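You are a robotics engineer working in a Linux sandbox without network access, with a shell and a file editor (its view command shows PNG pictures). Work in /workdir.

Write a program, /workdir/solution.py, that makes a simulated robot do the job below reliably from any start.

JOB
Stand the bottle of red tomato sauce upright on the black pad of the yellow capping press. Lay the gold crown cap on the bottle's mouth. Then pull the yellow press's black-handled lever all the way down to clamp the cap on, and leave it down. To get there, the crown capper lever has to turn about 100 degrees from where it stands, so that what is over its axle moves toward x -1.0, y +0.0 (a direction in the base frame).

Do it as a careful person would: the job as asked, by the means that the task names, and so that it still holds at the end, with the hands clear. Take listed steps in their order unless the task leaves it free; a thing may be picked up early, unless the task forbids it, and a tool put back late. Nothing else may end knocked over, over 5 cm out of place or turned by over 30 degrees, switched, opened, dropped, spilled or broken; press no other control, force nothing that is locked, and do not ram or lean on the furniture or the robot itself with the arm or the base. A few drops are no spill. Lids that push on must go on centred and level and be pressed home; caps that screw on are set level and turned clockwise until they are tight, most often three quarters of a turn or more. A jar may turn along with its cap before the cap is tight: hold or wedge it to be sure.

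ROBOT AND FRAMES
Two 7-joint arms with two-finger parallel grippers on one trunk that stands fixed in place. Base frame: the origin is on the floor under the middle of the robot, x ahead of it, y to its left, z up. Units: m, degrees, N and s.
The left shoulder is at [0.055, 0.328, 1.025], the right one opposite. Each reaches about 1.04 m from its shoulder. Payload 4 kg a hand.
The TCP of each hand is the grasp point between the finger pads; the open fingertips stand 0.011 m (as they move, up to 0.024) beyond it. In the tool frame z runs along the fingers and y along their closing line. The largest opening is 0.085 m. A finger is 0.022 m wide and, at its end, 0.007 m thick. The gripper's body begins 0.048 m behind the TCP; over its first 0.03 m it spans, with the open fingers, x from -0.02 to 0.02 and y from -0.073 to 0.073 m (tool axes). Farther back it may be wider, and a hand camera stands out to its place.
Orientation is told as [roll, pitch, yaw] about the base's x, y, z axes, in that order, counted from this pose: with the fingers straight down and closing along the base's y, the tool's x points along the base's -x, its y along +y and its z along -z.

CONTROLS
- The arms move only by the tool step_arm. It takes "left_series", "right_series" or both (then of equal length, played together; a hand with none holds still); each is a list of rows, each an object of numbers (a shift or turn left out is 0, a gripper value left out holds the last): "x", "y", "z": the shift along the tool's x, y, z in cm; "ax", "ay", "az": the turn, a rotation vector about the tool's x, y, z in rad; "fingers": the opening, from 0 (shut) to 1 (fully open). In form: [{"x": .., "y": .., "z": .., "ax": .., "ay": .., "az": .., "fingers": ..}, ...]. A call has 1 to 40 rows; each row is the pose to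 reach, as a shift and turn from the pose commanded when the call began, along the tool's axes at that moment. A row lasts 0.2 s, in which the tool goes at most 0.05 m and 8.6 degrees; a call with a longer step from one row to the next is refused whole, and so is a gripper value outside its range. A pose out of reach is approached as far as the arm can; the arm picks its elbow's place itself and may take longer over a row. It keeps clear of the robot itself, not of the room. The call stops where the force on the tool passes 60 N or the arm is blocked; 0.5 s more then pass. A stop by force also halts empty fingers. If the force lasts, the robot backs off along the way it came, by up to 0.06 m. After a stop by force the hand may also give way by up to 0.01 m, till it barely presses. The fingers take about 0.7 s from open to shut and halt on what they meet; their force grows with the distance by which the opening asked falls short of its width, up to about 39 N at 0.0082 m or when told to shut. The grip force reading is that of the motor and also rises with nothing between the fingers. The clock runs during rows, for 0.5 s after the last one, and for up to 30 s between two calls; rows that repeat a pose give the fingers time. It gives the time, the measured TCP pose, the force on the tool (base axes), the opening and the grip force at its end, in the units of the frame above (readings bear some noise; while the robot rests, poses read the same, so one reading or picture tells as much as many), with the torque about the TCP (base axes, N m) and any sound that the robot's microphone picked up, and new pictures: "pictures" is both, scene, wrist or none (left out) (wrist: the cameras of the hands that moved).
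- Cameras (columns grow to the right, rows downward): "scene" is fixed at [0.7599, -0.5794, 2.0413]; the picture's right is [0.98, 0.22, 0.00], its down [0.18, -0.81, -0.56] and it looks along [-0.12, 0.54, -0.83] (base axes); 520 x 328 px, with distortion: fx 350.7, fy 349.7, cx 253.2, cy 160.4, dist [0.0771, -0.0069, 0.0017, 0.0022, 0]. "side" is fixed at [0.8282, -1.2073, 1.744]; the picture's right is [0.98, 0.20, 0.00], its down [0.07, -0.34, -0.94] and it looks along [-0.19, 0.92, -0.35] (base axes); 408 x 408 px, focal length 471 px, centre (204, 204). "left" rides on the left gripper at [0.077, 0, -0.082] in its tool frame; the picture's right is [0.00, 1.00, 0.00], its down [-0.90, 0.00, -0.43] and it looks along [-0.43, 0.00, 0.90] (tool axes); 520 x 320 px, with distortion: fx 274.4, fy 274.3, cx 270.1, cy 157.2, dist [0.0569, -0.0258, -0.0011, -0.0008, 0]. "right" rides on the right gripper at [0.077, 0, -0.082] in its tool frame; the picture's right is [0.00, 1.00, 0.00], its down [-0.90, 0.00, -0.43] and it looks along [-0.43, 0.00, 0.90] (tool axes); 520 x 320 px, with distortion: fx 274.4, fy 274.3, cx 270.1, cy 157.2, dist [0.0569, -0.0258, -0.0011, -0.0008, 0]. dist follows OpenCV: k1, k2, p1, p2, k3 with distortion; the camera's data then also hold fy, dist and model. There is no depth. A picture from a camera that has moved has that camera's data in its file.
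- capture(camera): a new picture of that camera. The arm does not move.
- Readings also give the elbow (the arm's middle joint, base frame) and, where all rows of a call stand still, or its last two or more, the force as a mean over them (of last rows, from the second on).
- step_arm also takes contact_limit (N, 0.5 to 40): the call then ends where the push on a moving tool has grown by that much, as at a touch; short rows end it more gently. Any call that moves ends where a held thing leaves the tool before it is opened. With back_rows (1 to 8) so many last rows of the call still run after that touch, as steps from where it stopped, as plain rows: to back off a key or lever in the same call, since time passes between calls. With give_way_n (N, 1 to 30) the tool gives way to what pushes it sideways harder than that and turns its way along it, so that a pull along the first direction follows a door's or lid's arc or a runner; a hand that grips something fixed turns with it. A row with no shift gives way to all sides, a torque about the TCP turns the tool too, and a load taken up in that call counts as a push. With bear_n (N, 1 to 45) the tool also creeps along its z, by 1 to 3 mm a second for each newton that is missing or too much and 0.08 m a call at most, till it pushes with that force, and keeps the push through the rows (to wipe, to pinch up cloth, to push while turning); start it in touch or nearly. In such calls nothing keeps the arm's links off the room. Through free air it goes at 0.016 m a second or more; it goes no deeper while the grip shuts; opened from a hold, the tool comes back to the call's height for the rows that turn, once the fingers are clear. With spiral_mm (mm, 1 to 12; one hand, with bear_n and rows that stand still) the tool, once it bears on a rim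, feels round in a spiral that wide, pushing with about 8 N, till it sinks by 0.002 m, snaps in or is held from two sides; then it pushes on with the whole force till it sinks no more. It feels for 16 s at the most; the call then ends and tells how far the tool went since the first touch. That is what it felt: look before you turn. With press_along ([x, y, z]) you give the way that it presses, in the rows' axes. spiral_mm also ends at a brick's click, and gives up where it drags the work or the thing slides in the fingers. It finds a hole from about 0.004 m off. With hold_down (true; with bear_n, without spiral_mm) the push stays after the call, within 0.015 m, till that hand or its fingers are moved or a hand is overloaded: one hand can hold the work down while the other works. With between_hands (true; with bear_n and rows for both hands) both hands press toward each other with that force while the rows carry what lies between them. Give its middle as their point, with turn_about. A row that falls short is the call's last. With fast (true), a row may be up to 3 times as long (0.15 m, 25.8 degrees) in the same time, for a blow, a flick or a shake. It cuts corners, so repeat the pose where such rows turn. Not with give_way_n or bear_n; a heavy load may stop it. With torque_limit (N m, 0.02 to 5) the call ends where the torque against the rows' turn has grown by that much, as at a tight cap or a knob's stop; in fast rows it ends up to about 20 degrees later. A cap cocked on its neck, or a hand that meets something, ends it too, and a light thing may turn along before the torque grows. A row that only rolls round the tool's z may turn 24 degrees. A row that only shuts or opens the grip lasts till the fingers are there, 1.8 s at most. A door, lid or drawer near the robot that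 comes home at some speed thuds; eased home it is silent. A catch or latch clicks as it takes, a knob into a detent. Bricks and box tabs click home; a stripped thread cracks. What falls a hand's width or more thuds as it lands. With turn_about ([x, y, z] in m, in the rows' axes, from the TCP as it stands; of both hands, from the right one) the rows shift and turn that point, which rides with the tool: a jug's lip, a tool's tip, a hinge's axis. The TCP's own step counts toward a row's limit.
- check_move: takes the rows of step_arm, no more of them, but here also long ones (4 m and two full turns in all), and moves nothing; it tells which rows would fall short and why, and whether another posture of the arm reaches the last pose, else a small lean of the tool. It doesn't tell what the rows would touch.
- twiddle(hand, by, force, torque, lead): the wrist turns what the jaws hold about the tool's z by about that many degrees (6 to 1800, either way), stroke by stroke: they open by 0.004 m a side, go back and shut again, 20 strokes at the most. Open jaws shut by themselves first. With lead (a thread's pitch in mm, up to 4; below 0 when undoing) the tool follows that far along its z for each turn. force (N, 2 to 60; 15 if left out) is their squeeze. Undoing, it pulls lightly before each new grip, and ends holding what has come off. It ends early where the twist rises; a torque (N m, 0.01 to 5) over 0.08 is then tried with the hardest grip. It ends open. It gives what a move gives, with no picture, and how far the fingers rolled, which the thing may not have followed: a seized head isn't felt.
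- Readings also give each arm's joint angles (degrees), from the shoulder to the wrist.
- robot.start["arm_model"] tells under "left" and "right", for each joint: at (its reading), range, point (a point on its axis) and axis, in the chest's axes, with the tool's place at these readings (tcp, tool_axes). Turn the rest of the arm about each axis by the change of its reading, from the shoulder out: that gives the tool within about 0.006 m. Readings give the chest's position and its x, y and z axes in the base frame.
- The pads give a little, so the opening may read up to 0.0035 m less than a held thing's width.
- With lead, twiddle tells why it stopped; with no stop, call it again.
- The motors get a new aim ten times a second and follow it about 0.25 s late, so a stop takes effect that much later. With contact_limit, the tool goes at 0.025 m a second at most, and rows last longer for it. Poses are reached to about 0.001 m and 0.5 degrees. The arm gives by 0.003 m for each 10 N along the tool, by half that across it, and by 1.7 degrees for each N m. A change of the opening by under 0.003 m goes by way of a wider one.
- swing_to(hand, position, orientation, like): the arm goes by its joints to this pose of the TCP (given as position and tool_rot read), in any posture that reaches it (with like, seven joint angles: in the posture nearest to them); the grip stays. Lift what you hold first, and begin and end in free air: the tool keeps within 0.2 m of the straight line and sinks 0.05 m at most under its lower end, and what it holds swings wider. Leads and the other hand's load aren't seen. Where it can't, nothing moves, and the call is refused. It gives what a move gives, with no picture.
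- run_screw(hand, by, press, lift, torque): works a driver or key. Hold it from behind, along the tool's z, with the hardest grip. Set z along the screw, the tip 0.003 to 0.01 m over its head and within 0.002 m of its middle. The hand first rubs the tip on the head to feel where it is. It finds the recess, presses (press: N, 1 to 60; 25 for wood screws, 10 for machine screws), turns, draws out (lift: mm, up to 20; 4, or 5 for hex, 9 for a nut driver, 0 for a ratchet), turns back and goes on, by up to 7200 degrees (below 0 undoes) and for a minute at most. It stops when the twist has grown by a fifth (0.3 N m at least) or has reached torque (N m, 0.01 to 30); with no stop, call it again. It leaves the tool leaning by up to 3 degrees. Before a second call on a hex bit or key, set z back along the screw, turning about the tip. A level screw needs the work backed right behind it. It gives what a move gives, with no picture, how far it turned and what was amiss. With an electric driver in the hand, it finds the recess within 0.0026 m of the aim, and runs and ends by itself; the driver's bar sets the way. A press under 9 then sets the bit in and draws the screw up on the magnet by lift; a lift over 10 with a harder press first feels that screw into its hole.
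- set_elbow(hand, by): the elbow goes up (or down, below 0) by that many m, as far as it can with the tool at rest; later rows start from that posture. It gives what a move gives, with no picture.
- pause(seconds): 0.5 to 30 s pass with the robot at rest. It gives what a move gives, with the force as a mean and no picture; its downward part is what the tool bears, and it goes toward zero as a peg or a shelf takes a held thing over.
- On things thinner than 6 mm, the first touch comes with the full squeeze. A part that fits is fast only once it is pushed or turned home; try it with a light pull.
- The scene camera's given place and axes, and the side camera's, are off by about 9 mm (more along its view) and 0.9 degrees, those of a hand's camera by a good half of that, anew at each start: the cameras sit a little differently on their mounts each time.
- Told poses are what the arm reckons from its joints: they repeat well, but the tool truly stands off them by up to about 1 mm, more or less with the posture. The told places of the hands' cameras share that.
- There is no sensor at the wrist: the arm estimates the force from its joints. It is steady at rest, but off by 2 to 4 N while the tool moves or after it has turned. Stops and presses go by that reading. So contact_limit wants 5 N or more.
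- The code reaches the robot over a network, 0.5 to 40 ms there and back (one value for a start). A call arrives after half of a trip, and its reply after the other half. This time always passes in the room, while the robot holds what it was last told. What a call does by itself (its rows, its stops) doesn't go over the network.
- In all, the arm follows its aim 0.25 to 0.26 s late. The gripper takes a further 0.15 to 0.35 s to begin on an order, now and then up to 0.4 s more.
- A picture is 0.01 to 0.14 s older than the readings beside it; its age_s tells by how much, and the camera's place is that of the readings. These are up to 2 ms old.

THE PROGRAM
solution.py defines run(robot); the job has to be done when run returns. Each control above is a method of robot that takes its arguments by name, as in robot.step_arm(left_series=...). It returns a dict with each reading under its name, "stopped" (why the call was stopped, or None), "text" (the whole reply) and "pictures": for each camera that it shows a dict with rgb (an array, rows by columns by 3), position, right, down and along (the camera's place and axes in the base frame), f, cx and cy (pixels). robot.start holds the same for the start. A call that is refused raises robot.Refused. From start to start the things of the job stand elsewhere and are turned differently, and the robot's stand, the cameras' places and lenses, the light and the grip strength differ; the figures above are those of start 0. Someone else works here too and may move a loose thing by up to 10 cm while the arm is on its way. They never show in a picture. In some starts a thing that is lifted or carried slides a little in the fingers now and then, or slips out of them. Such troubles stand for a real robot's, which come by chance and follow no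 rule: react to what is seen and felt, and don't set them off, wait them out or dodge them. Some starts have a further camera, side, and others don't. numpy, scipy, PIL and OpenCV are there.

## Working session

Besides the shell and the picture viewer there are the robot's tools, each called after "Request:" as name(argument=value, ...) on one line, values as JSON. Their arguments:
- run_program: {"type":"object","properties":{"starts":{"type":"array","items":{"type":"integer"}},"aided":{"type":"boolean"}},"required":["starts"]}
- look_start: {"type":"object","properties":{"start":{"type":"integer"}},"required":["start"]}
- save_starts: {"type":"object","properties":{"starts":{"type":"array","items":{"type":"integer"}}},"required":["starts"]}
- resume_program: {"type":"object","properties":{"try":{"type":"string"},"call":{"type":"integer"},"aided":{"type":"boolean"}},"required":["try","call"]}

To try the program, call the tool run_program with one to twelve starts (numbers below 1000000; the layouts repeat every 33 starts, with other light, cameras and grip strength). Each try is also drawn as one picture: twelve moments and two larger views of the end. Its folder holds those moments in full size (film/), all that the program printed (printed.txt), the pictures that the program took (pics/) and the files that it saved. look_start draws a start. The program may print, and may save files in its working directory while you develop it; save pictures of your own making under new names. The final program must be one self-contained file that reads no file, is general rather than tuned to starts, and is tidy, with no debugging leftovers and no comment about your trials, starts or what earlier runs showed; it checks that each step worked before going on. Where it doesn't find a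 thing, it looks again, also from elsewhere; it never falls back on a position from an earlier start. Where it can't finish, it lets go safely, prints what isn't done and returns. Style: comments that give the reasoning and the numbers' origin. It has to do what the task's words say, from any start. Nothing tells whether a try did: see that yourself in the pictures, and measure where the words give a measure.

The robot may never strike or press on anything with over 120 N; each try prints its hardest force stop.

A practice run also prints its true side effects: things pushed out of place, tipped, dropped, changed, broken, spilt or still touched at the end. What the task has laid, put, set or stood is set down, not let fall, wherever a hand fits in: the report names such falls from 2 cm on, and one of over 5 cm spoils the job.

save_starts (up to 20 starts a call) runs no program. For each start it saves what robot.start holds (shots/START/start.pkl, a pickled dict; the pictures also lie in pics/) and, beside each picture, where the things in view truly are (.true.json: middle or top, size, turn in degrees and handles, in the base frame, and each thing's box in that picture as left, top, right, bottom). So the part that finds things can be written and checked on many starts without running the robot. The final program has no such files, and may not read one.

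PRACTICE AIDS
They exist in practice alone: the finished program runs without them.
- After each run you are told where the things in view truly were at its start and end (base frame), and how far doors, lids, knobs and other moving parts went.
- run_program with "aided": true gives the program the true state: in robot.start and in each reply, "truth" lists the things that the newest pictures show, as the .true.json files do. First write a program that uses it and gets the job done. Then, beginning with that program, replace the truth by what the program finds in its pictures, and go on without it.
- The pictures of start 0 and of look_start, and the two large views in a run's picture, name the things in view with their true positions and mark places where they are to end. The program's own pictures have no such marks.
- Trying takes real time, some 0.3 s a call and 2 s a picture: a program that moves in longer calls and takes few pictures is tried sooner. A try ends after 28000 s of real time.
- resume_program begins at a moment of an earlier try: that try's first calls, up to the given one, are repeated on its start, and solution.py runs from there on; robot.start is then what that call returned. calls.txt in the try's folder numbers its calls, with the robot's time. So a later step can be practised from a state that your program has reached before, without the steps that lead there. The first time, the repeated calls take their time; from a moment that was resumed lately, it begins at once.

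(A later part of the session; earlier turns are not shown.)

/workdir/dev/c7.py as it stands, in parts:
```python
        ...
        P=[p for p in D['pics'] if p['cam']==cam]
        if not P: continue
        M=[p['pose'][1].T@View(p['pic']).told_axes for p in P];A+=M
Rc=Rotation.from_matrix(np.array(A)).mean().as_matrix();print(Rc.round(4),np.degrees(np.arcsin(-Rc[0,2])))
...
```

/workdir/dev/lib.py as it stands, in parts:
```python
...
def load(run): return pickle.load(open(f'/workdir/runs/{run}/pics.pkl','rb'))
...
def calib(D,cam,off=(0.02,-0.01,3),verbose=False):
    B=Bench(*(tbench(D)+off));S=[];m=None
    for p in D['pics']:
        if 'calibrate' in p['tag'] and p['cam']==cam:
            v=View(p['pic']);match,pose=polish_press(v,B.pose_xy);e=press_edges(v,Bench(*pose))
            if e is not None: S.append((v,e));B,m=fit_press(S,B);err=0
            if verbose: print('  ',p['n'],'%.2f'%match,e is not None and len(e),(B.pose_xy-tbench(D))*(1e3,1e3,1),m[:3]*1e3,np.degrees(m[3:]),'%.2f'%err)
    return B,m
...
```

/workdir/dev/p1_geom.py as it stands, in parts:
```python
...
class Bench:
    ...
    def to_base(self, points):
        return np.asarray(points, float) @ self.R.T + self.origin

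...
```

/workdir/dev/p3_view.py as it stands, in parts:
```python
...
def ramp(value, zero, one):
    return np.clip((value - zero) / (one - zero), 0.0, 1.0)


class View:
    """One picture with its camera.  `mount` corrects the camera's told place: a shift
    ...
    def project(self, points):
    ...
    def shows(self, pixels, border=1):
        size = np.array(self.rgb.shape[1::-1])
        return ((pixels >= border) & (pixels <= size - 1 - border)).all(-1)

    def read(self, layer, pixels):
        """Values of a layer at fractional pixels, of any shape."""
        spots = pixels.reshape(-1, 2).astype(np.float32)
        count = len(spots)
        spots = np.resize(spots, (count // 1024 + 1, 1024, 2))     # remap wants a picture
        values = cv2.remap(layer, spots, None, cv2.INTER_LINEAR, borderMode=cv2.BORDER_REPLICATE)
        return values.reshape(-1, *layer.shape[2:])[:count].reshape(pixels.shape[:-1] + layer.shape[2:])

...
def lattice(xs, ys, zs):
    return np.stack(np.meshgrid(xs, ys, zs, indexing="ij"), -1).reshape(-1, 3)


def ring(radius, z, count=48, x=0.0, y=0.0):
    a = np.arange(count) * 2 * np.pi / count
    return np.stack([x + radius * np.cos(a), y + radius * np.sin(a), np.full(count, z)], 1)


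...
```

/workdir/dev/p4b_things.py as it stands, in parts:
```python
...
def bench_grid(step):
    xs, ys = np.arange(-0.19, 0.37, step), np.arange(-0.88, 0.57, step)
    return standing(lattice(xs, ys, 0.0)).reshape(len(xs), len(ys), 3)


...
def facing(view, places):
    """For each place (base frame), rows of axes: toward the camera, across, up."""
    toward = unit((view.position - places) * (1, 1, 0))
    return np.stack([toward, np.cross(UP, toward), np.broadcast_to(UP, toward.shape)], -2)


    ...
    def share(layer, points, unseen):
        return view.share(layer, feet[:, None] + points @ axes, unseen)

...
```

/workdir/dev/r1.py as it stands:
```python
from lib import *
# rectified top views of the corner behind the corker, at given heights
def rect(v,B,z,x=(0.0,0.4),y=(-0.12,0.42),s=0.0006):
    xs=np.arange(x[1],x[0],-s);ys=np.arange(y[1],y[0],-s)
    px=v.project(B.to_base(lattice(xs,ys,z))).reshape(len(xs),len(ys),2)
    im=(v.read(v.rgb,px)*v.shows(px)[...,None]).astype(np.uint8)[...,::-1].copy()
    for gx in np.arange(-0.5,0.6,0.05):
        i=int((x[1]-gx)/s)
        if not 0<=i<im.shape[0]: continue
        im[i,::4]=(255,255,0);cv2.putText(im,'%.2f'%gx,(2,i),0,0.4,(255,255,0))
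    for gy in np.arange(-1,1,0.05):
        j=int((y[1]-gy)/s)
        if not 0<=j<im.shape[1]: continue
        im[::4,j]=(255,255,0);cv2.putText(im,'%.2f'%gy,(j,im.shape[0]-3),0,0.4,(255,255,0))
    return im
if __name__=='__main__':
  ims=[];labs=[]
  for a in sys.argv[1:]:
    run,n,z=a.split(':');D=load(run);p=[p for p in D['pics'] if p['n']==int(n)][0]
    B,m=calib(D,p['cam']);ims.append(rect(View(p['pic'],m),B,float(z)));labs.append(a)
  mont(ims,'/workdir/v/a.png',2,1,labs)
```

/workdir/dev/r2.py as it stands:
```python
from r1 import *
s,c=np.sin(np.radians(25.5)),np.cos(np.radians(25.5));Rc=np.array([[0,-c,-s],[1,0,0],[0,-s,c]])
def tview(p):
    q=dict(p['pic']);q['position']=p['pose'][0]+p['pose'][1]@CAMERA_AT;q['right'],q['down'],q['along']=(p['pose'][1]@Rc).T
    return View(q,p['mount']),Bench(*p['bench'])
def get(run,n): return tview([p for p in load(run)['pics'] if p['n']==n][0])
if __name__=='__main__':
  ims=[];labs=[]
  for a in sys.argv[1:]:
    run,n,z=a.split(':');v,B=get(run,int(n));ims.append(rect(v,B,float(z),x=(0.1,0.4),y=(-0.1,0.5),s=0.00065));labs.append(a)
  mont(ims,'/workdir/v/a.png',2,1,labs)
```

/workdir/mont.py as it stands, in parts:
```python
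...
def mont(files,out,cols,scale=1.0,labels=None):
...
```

View /workdir/v/a.png

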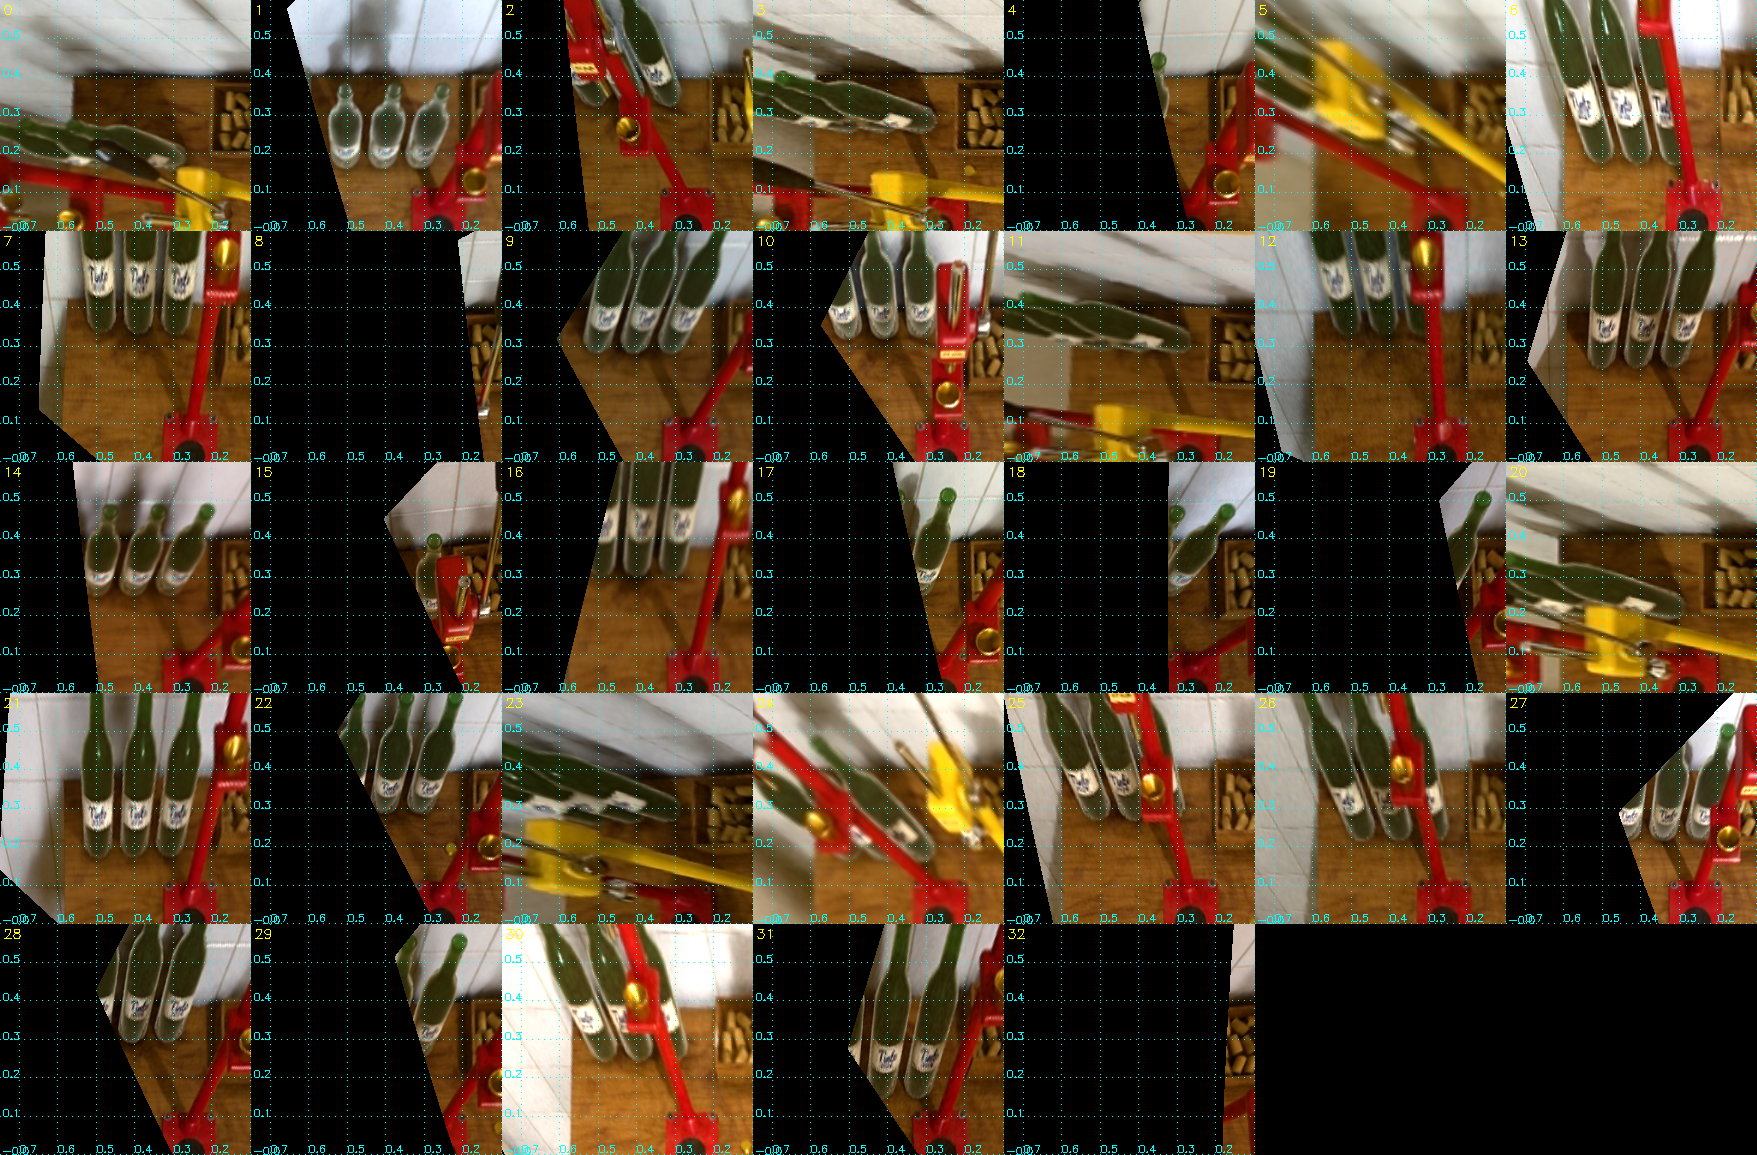

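```bash
cd /workdir/dev; ls ../runs | tr '\n' ' '; cat > c12.py <<'E'
from r2 import *
ims=[];labs=[]
for run in sys.argv[1:]:
    D=load(run)
    P=[p for p in D['pics'] if 'calibrate' in p['tag']][:4]
    for p in P:
        im=p['pic']['rgb'].astype(np.float32)
        r,g,b=cv2.split(cv2.GaussianBlur(im,(0,0),0.6));br=np.maximum(np.maximum(r,g),b)
        ims.append(p['pic']['rgb'][...,::-1].copy());labs.append(run+':%d'%p['n'])
mont(ims,'/workdir/v/a.png',4,0.85,labs)
E
python3 c12.py 016_start9 016_start12 016_start15 016_start18 016_start20
```

```text
003_start0 004_start0 005_start0 006_start0 006_start18 006_start5 007_start0 008_start18 008_start20 009_start25 009_start31 010_start1 010_start22 010_start30 010_start6 011_start0 011_start1 011_start18 011_start20 011_start5 011_start6 012_start5 013_start5 014_start0 015_start1 015_start2 015_start3 015_start4 015_start5 015_start6 015_start7 015_start8 016_start10 016_start11 016_start12 016_start13 016_start14 016_start15 016_start16 016_start17 016_start18 016_start19 016_start20 016_start9 017_start22 018_start22 
```

View /workdir/v/a.png

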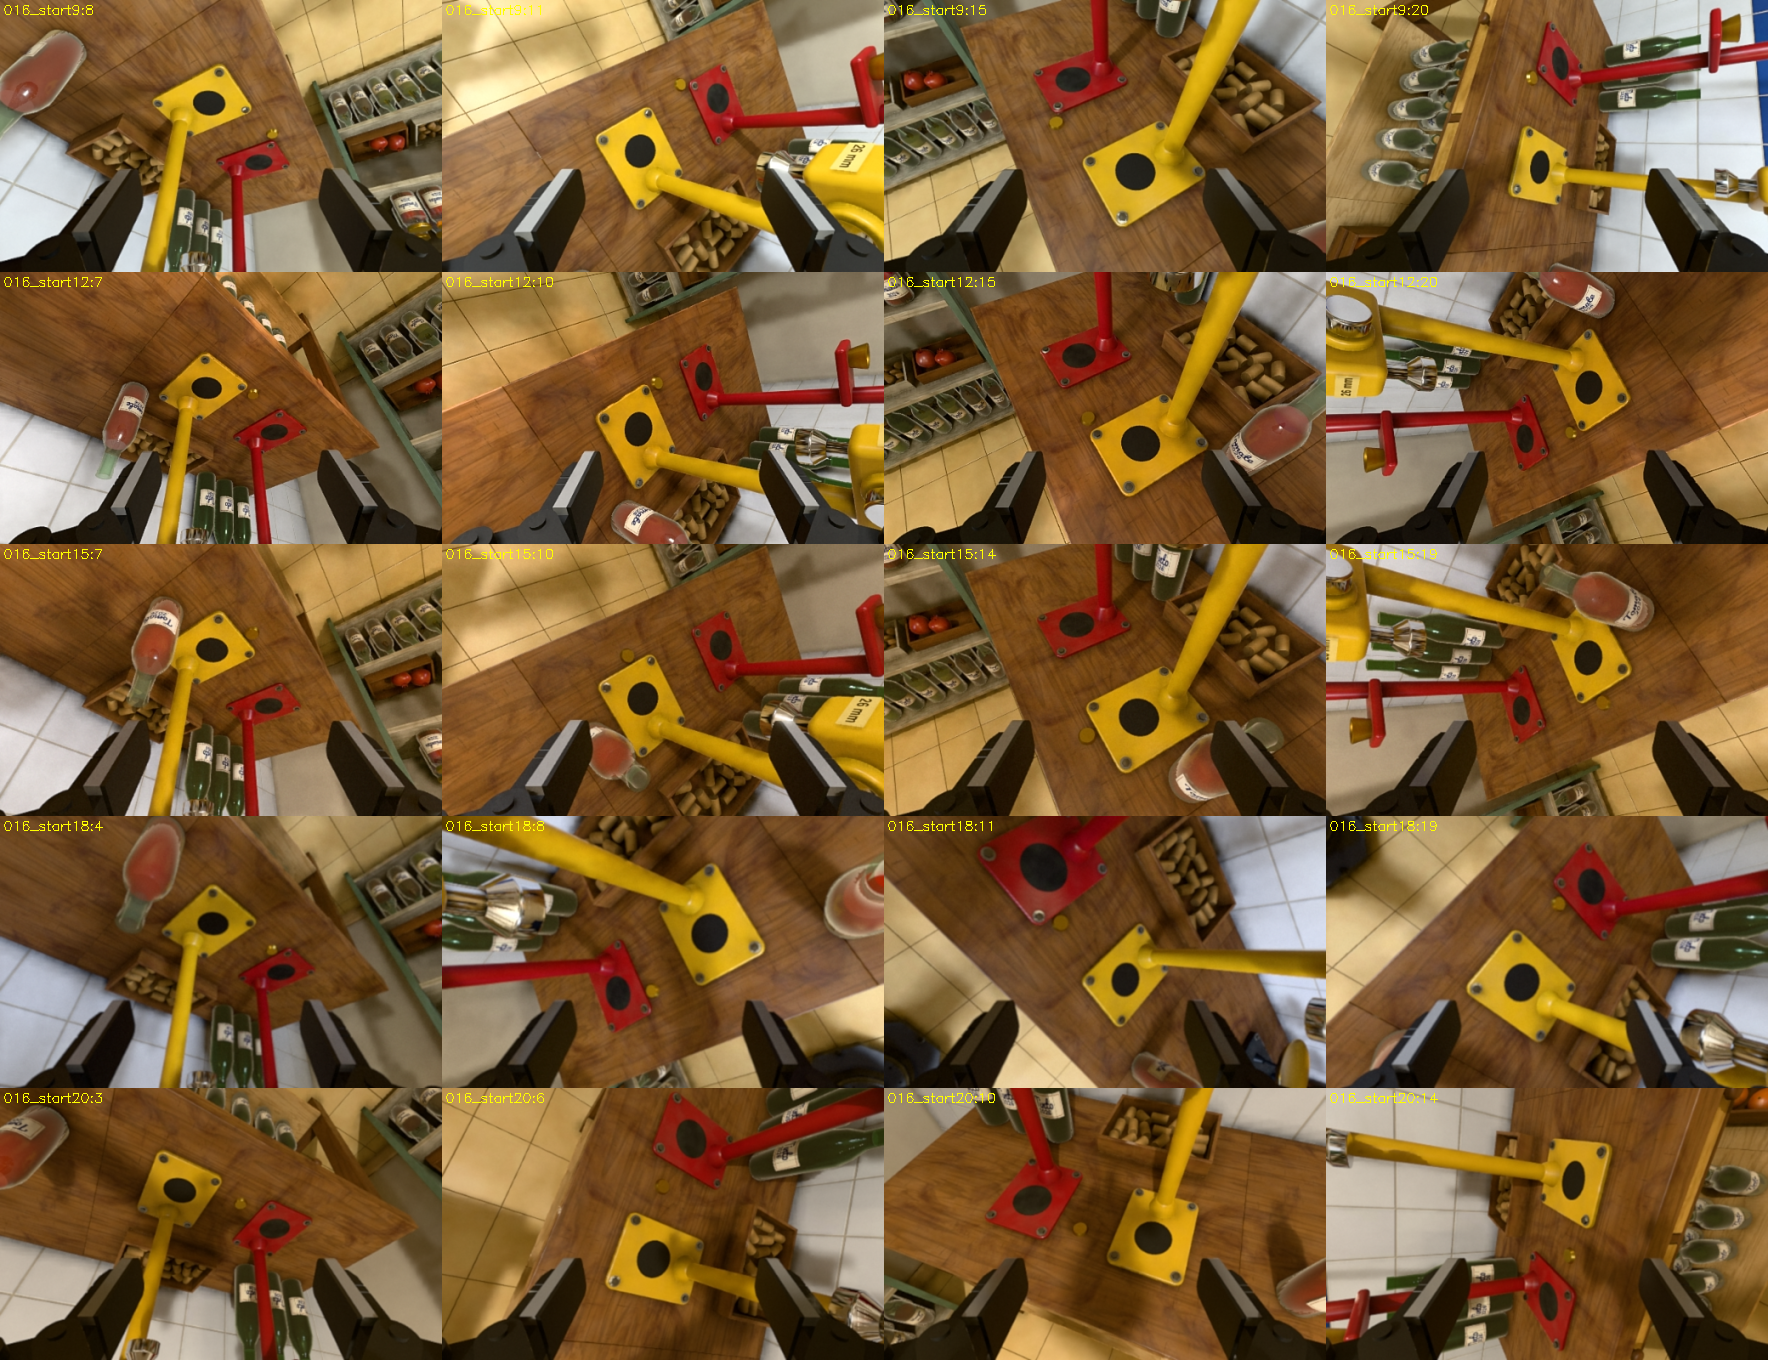

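```bash
cd /workdir/dev; cat > c12.py <<'E'
from r2 import *
def wine_match(view,bench,xs):
    r,g,b=cv2.split(cv2.GaussianBlur(view.rgb,(0,0),0.6))
    green=ramp((r-g)/(view.bright+8),0.2,0.1)*ramp(view.bright,140,110)
    feet=bench.to_base(lattice(xs,(0.315,0.41,0.505),0.0));axes=facing(view,feet)
    glass=feet[:,None]+lattice(0.034,(-0.012,0.0,0.012),(0.008,0.02))@axes
    bare=feet[:,None]+lattice((0.044,0.054),(-0.012,0,0.012),0.0)@axes
    ok=view.shows(view.project(glass)).all(1)&view.shows(view.project(bare)).all(1)
    return ((view.share(green,glass)-view.share(green,bare))*ok).reshape(len(xs),3).mean(1)
xs=np.arange(0.16,0.375,0.005)
for run in sorted(os.listdir('../runs')):
    if run[:3] not in('014','015','016','017'): continue
    D=load(run);B,m=None,None
    P=[p for p in D['pics'] if 'calibrate' in p['tag']][:4]
    B,m=calib(D,P[0]['cam'])
    M=np.array([wine_match(View(p['pic'],m),B,xs) for p in P]);S=M.sum(0);k=S.argmax()
    print(run,'x %.3f sum %.2f second %.2f'%(xs[k],S[k],S[np.abs(xs-xs[k])>0.025].max()),' '.join('%.3f:%.2f'%(xs[a.argmax()],a.max()) for a in M))
E
python3 c12.py
```

```text
014_start0 x 0.195 sum 3.37 second 1.65 0.195:0.84 0.195:0.86 0.195:0.84 0.195:0.84
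015_start1 x 0.195 sum 2.35 second 0.67 0.195:0.60 0.195:0.56 0.195:0.63 0.200:0.63
015_start2 x 0.355 sum 3.26 second 1.23 0.360:1.00 0.350:0.93 0.355:0.60 0.355:0.76
015_start3 x 0.285 sum 2.28 second 1.00 0.295:0.66 0.280:0.98 0.160:0.00 0.285:0.66
015_start4 x 0.240 sum 0.36 second 0.22 0.255:0.11 0.260:0.07 0.240:0.14 0.260:0.13
015_start5 x 0.260 sum 0.30 second 0.16 0.265:0.17 0.260:0.07 0.350:0.10 0.160:0.00
015_start6 x 0.185 sum 2.14 second 1.09 0.180:0.62 0.185:0.56 0.180:0.35 0.190:0.67
015_start7 x 0.345 sum 2.67 second 1.23 0.350:1.00 0.335:0.39 0.345:0.44 0.345:0.88
015_start8 x 0.235 sum 0.56 second 0.30 0.240:0.14 0.235:0.20 0.230:0.14 0.230:0.20
016_start10 x 0.370 sum 1.87 second 0.89 0.365:1.00 0.160:0.00 0.370:0.55 0.370:0.33
016_start11 x 0.315 sum 2.26 second 0.94 0.315:0.55 0.315:0.53 0.315:0.51 0.315:0.67
016_start12 x 0.365 sum 2.86 second 1.36 0.370:1.00 0.355:0.85 0.365:0.34 0.365:0.78
016_start13 x 0.295 sum 0.16 second 0.09 0.295:0.08 0.295:0.05 0.320:0.03 0.290:0.04
016_start14 x 0.290 sum 3.03 second 1.32 0.295:0.76 0.290:0.80 0.285:0.68 0.290:0.84
016_start15 x 0.245 sum 0.35 second 0.22 0.250:0.13 0.235:0.09 0.270:0.12 0.335:0.18Traceback (most recent call last):
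  File "/workdir/dev/c12.py", line 15, in <module>
    B,m=calib(D,P[0]['cam'])
                ~^^^
IndexError: list index out of range
```

```bash
cd /workdir/dev; python3 - <<'E'
s=open('c12.py').read()
s=s.replace("green=ramp((r-g)/(view.bright+8),0.2,0.1)*ramp(view.bright,140,110)","""warm=(r-g)/(view.bright+8);px=view.project(bench.to_base(bench_grid(0.02)));wood=np.median(view.read(warm,px[view.shows(px)]))
    green=ramp(warm,wood-0.06,wood-0.16)*ramp(view.bright,150,110)""")
s=s.replace("    B,m=calib(D,P[0]['cam'])","    if not P: continue\n    B,m=calib(D,P[0]['cam'])").replace("0.16,0.375","0.16,0.385")
open('c12.py','w').write(s)
E
python3 c12.py
```

```text
014_start0 x 0.180 sum 3.33 second 1.81 0.190:0.86 0.180:0.85 0.180:0.88 0.190:0.78
015_start1 x 0.195 sum 2.54 second 0.87 0.190:0.61 0.195:0.65 0.195:0.66 0.195:0.62
015_start2 x 0.350 sum 3.47 second 1.93 0.355:1.00 0.350:0.98 0.355:0.65 0.355:0.87
015_start3 x 0.280 sum 2.33 second 0.94 0.280:0.67 0.280:1.00 0.160:0.00 0.280:0.67
015_start4 x 0.245 sum 0.74 second 0.19 0.245:0.29 0.245:0.18 0.230:0.17 0.250:0.29
015_start5 x 0.265 sum 0.40 second 0.15 0.265:0.25 0.380:0.12 0.350:0.14 0.160:0.00
015_start6 x 0.180 sum 2.19 second 1.25 0.180:0.64 0.185:0.56 0.180:0.40 0.190:0.67
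015_start7 x 0.340 sum 2.95 second 1.54 0.345:1.00 0.335:0.50 0.340:0.58 0.340:0.91
015_start8 x 0.230 sum 0.53 second 0.31 0.240:0.15 0.225:0.17 0.380:0.15 0.230:0.21
016_start10 x 0.365 sum 1.89 second 0.96 0.360:1.00 0.160:0.00 0.365:0.55 0.360:0.33
016_start11 x 0.310 sum 2.82 second 1.42 0.305:0.66 0.315:0.76 0.315:0.73 0.310:0.76
016_start12 x 0.355 sum 2.98 second 1.19 0.365:1.00 0.350:0.92 0.360:0.44 0.355:0.88
016_start13 x 0.280 sum 3.06 second 1.36 0.280:1.00 0.280:0.40 0.280:0.67 0.280:1.00
016_start14 x 0.285 sum 3.95 second 1.56 0.290:1.00 0.285:1.00 0.280:0.97 0.285:1.00
016_start15 x 0.230 sum 0.62 second 0.22 0.245:0.22 0.230:0.16 0.230:0.14 0.340:0.21
016_start17 x 0.295 sum 2.77 second 1.49 0.285:0.59 0.295:0.77 0.295:0.77 0.285:0.67
016_start18 x 0.295 sum 2.50 second 1.50 0.295:0.87 0.285:1.00 0.160:0.00 0.295:0.76
016_start19 x 0.225 sum 0.76 second 0.49 0.240:0.18 0.230:0.16 0.225:0.24 0.380:0.25
016_start20 x 0.215 sum 3.31 second 1.41 0.215:0.89 0.215:0.75 0.215:0.78 0.215:0.90
016_start9 x 0.305 sum 2.67 second 1.15 0.300:1.00 0.315:0.35 0.305:0.67 0.300:0.67
017_start22 x 0.320 sum 2.95 second 1.24 0.320:1.00 0.320:0.78 0.315:0.60 0.325:0.66
```

```bash
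cd /workdir/dev; cat > c13.py <<'E'
from r2 import *
ims=[];labs=[]
for run in sys.argv[1:]:
    D=load(run)
    P=[p for p in D['pics'] if 'calibrate' in p['tag']][:4];B,m=calib(D,P[0]['cam'])
    for p in P:
        ims.append(rect(View(p['pic'],m),B,0,x=(0.05,0.45),y=(0.15,0.6),s=0.001));labs.append(run+':%d'%p['n'])
mont(ims,'/workdir/v/a.png',4,1,labs)
E
python3 c13.py 015_start4 015_start5 016_start19
```

```text
(no output)
```

View /workdir/v/a.png

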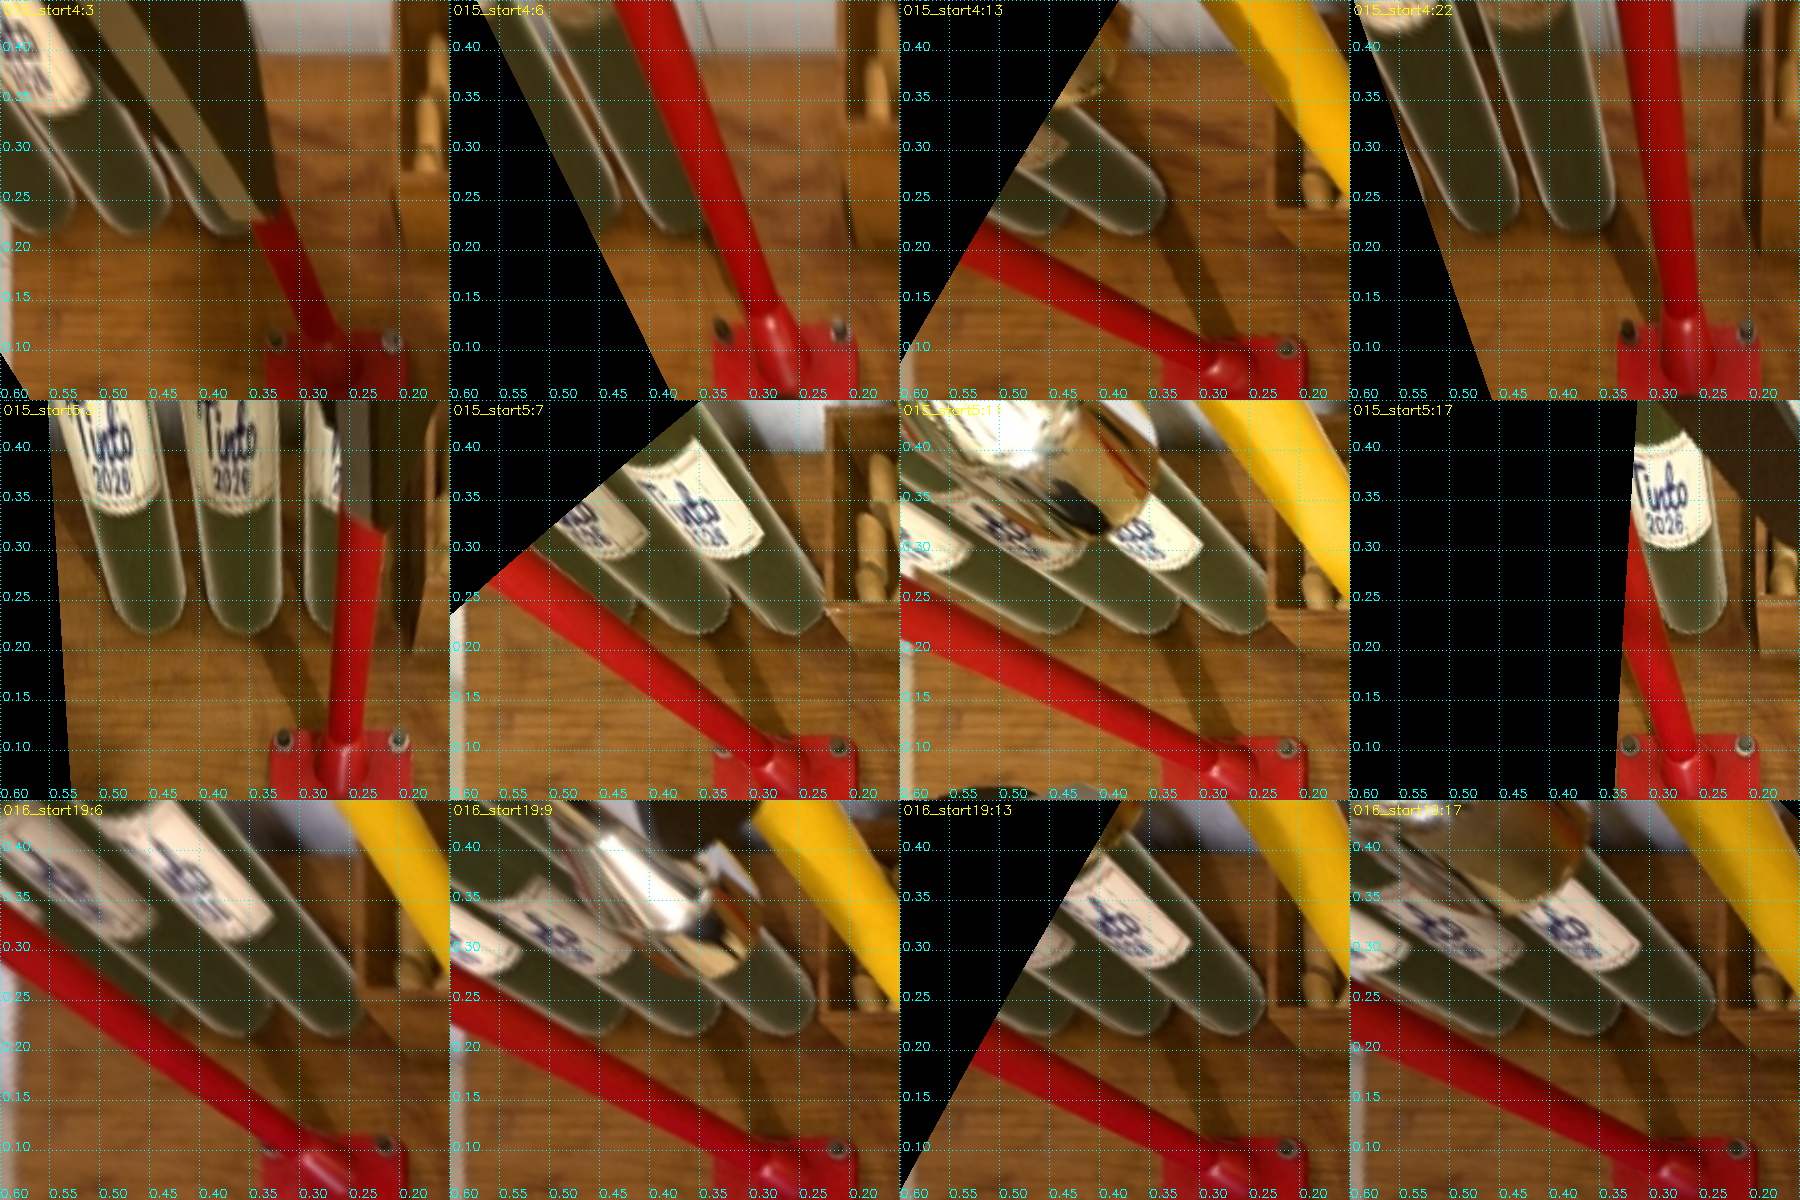

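```bash
cd /workdir/dev; cat > c12.py <<'E'
from r2 import *
WINE_PITCH=0.095
def spot_wine(views,bench):
    firsts=lattice(np.arange(0.16,0.38,0.005),np.arange(0.22,0.41,0.005),0.0)
    feet=bench.to_base(firsts[:,None]+lattice(0.0,WINE_PITCH*np.arange(3),0.0));match=0
    for view in views:
        r,g,b=cv2.split(cv2.GaussianBlur(view.rgb,(0,0),0.6))
        warm=(r-g)/(view.bright+8);px=view.project(bench.to_base(bench_grid(0.02)));wood=np.median(view.read(warm,px[view.shows(px)]))
        green=ramp(warm,wood-0.06,wood-0.16)*ramp(view.bright,150,110)
        axes=facing(view,feet)
        glass=feet[...,None,:]+np.roll(ring(0.034,0.012,16),2,0)[:5]@axes
        bare=feet[...,None,:]+np.roll(ring(0.046,0.0,16),2,0)[:5]@axes
        match=match+(view.share(green,glass)-view.share(green,bare,1.0)).clip(0).mean(1)
    return match,firsts
for run in sorted(os.listdir('../runs')):
    if run[:3] not in('014','015','016','017'): continue
    D=load(run);B,m=None,None
    P=[p for p in D['pics'] if 'calibrate' in p['tag']][:4]
    if not P: continue
    B,m=calib(D,P[0]['cam']);t=time.time()
    S,F=spot_wine([View(p['pic'],m) for p in P],B);k=S.argmax();G=F[S>0.85*S[k]]
    print(run,F[k][:2]*1e3,'sum %.2f second %.2f'%(S[k],S[np.linalg.norm(F-F[k],axis=1)>0.025].max()),G.min(0)[:2]*1e3,G.max(0)[:2]*1e3,'%.1fs'%(time.time()-t))
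E
python3 c12.py
```

```text
014_start0 [190. 310.] sum 2.94 second 2.13 [175. 300.] [195. 320.] 0.0s
015_start1 [190. 305.] sum 1.96 second 1.75 [190. 220.] [205. 315.] 0.0s
015_start2 [355. 315.] sum 3.14 second 2.38 [345. 300.] [365. 320.] 0.0s
015_start3 [275. 315.] sum 2.17 second 1.88 [270. 220.] [290. 320.] 0.0s
015_start4 [255. 375.] sum 2.46 second 2.12 [235. 265.] [260. 380.] 0.0s
015_start5 [250. 260.] sum 2.55 second 1.54 [240. 255.] [260. 270.] 0.0s
015_start6 [190. 305.] sum 1.95 second 1.64 [180. 300.] [200. 320.] 0.0s
015_start7 [345. 315.] sum 2.74 second 1.89 [335. 300.] [350. 320.] 0.0s
015_start8 [245. 270.] sum 2.97 second 1.88 [235. 260.] [255. 275.] 0.0s
016_start10 [355. 310.] sum 1.84 second 1.42 [350. 300.] [370. 320.] 0.0s
016_start11 [305. 305.] sum 2.93 second 2.00 [295. 300.] [315. 320.] 0.0s
016_start12 [355. 305.] sum 2.78 second 1.84 [350. 295.] [365. 315.] 0.0s
016_start13 [280. 315.] sum 2.56 second 1.85 [275. 300.] [290. 320.] 0.0s
016_start14 [285. 315.] sum 3.35 second 2.33 [280. 300.] [295. 320.] 0.0s
016_start15 [245. 265.] sum 3.04 second 1.96 [240. 260.] [255. 270.] 0.0s
016_start17 [295. 315.] sum 2.83 second 1.93 [280. 300.] [300. 320.] 0.0s
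016_start18 [285. 315.] sum 2.22 second 1.92 [280. 220.] [295. 320.] 0.0s
016_start19 [245. 275.] sum 3.18 second 2.05 [240. 260.] [255. 280.] 0.0s
016_start20 [215. 315.] sum 3.10 second 1.90 [210. 305.] [225. 320.] 0.0s
016_start9 [300. 305.] sum 2.55 second 1.76 [295. 300.] [315. 320.] 0.0s
017_start22 [315. 310.] sum 2.95 second 2.32 [310. 300.] [330. 320.] 0.0s
```

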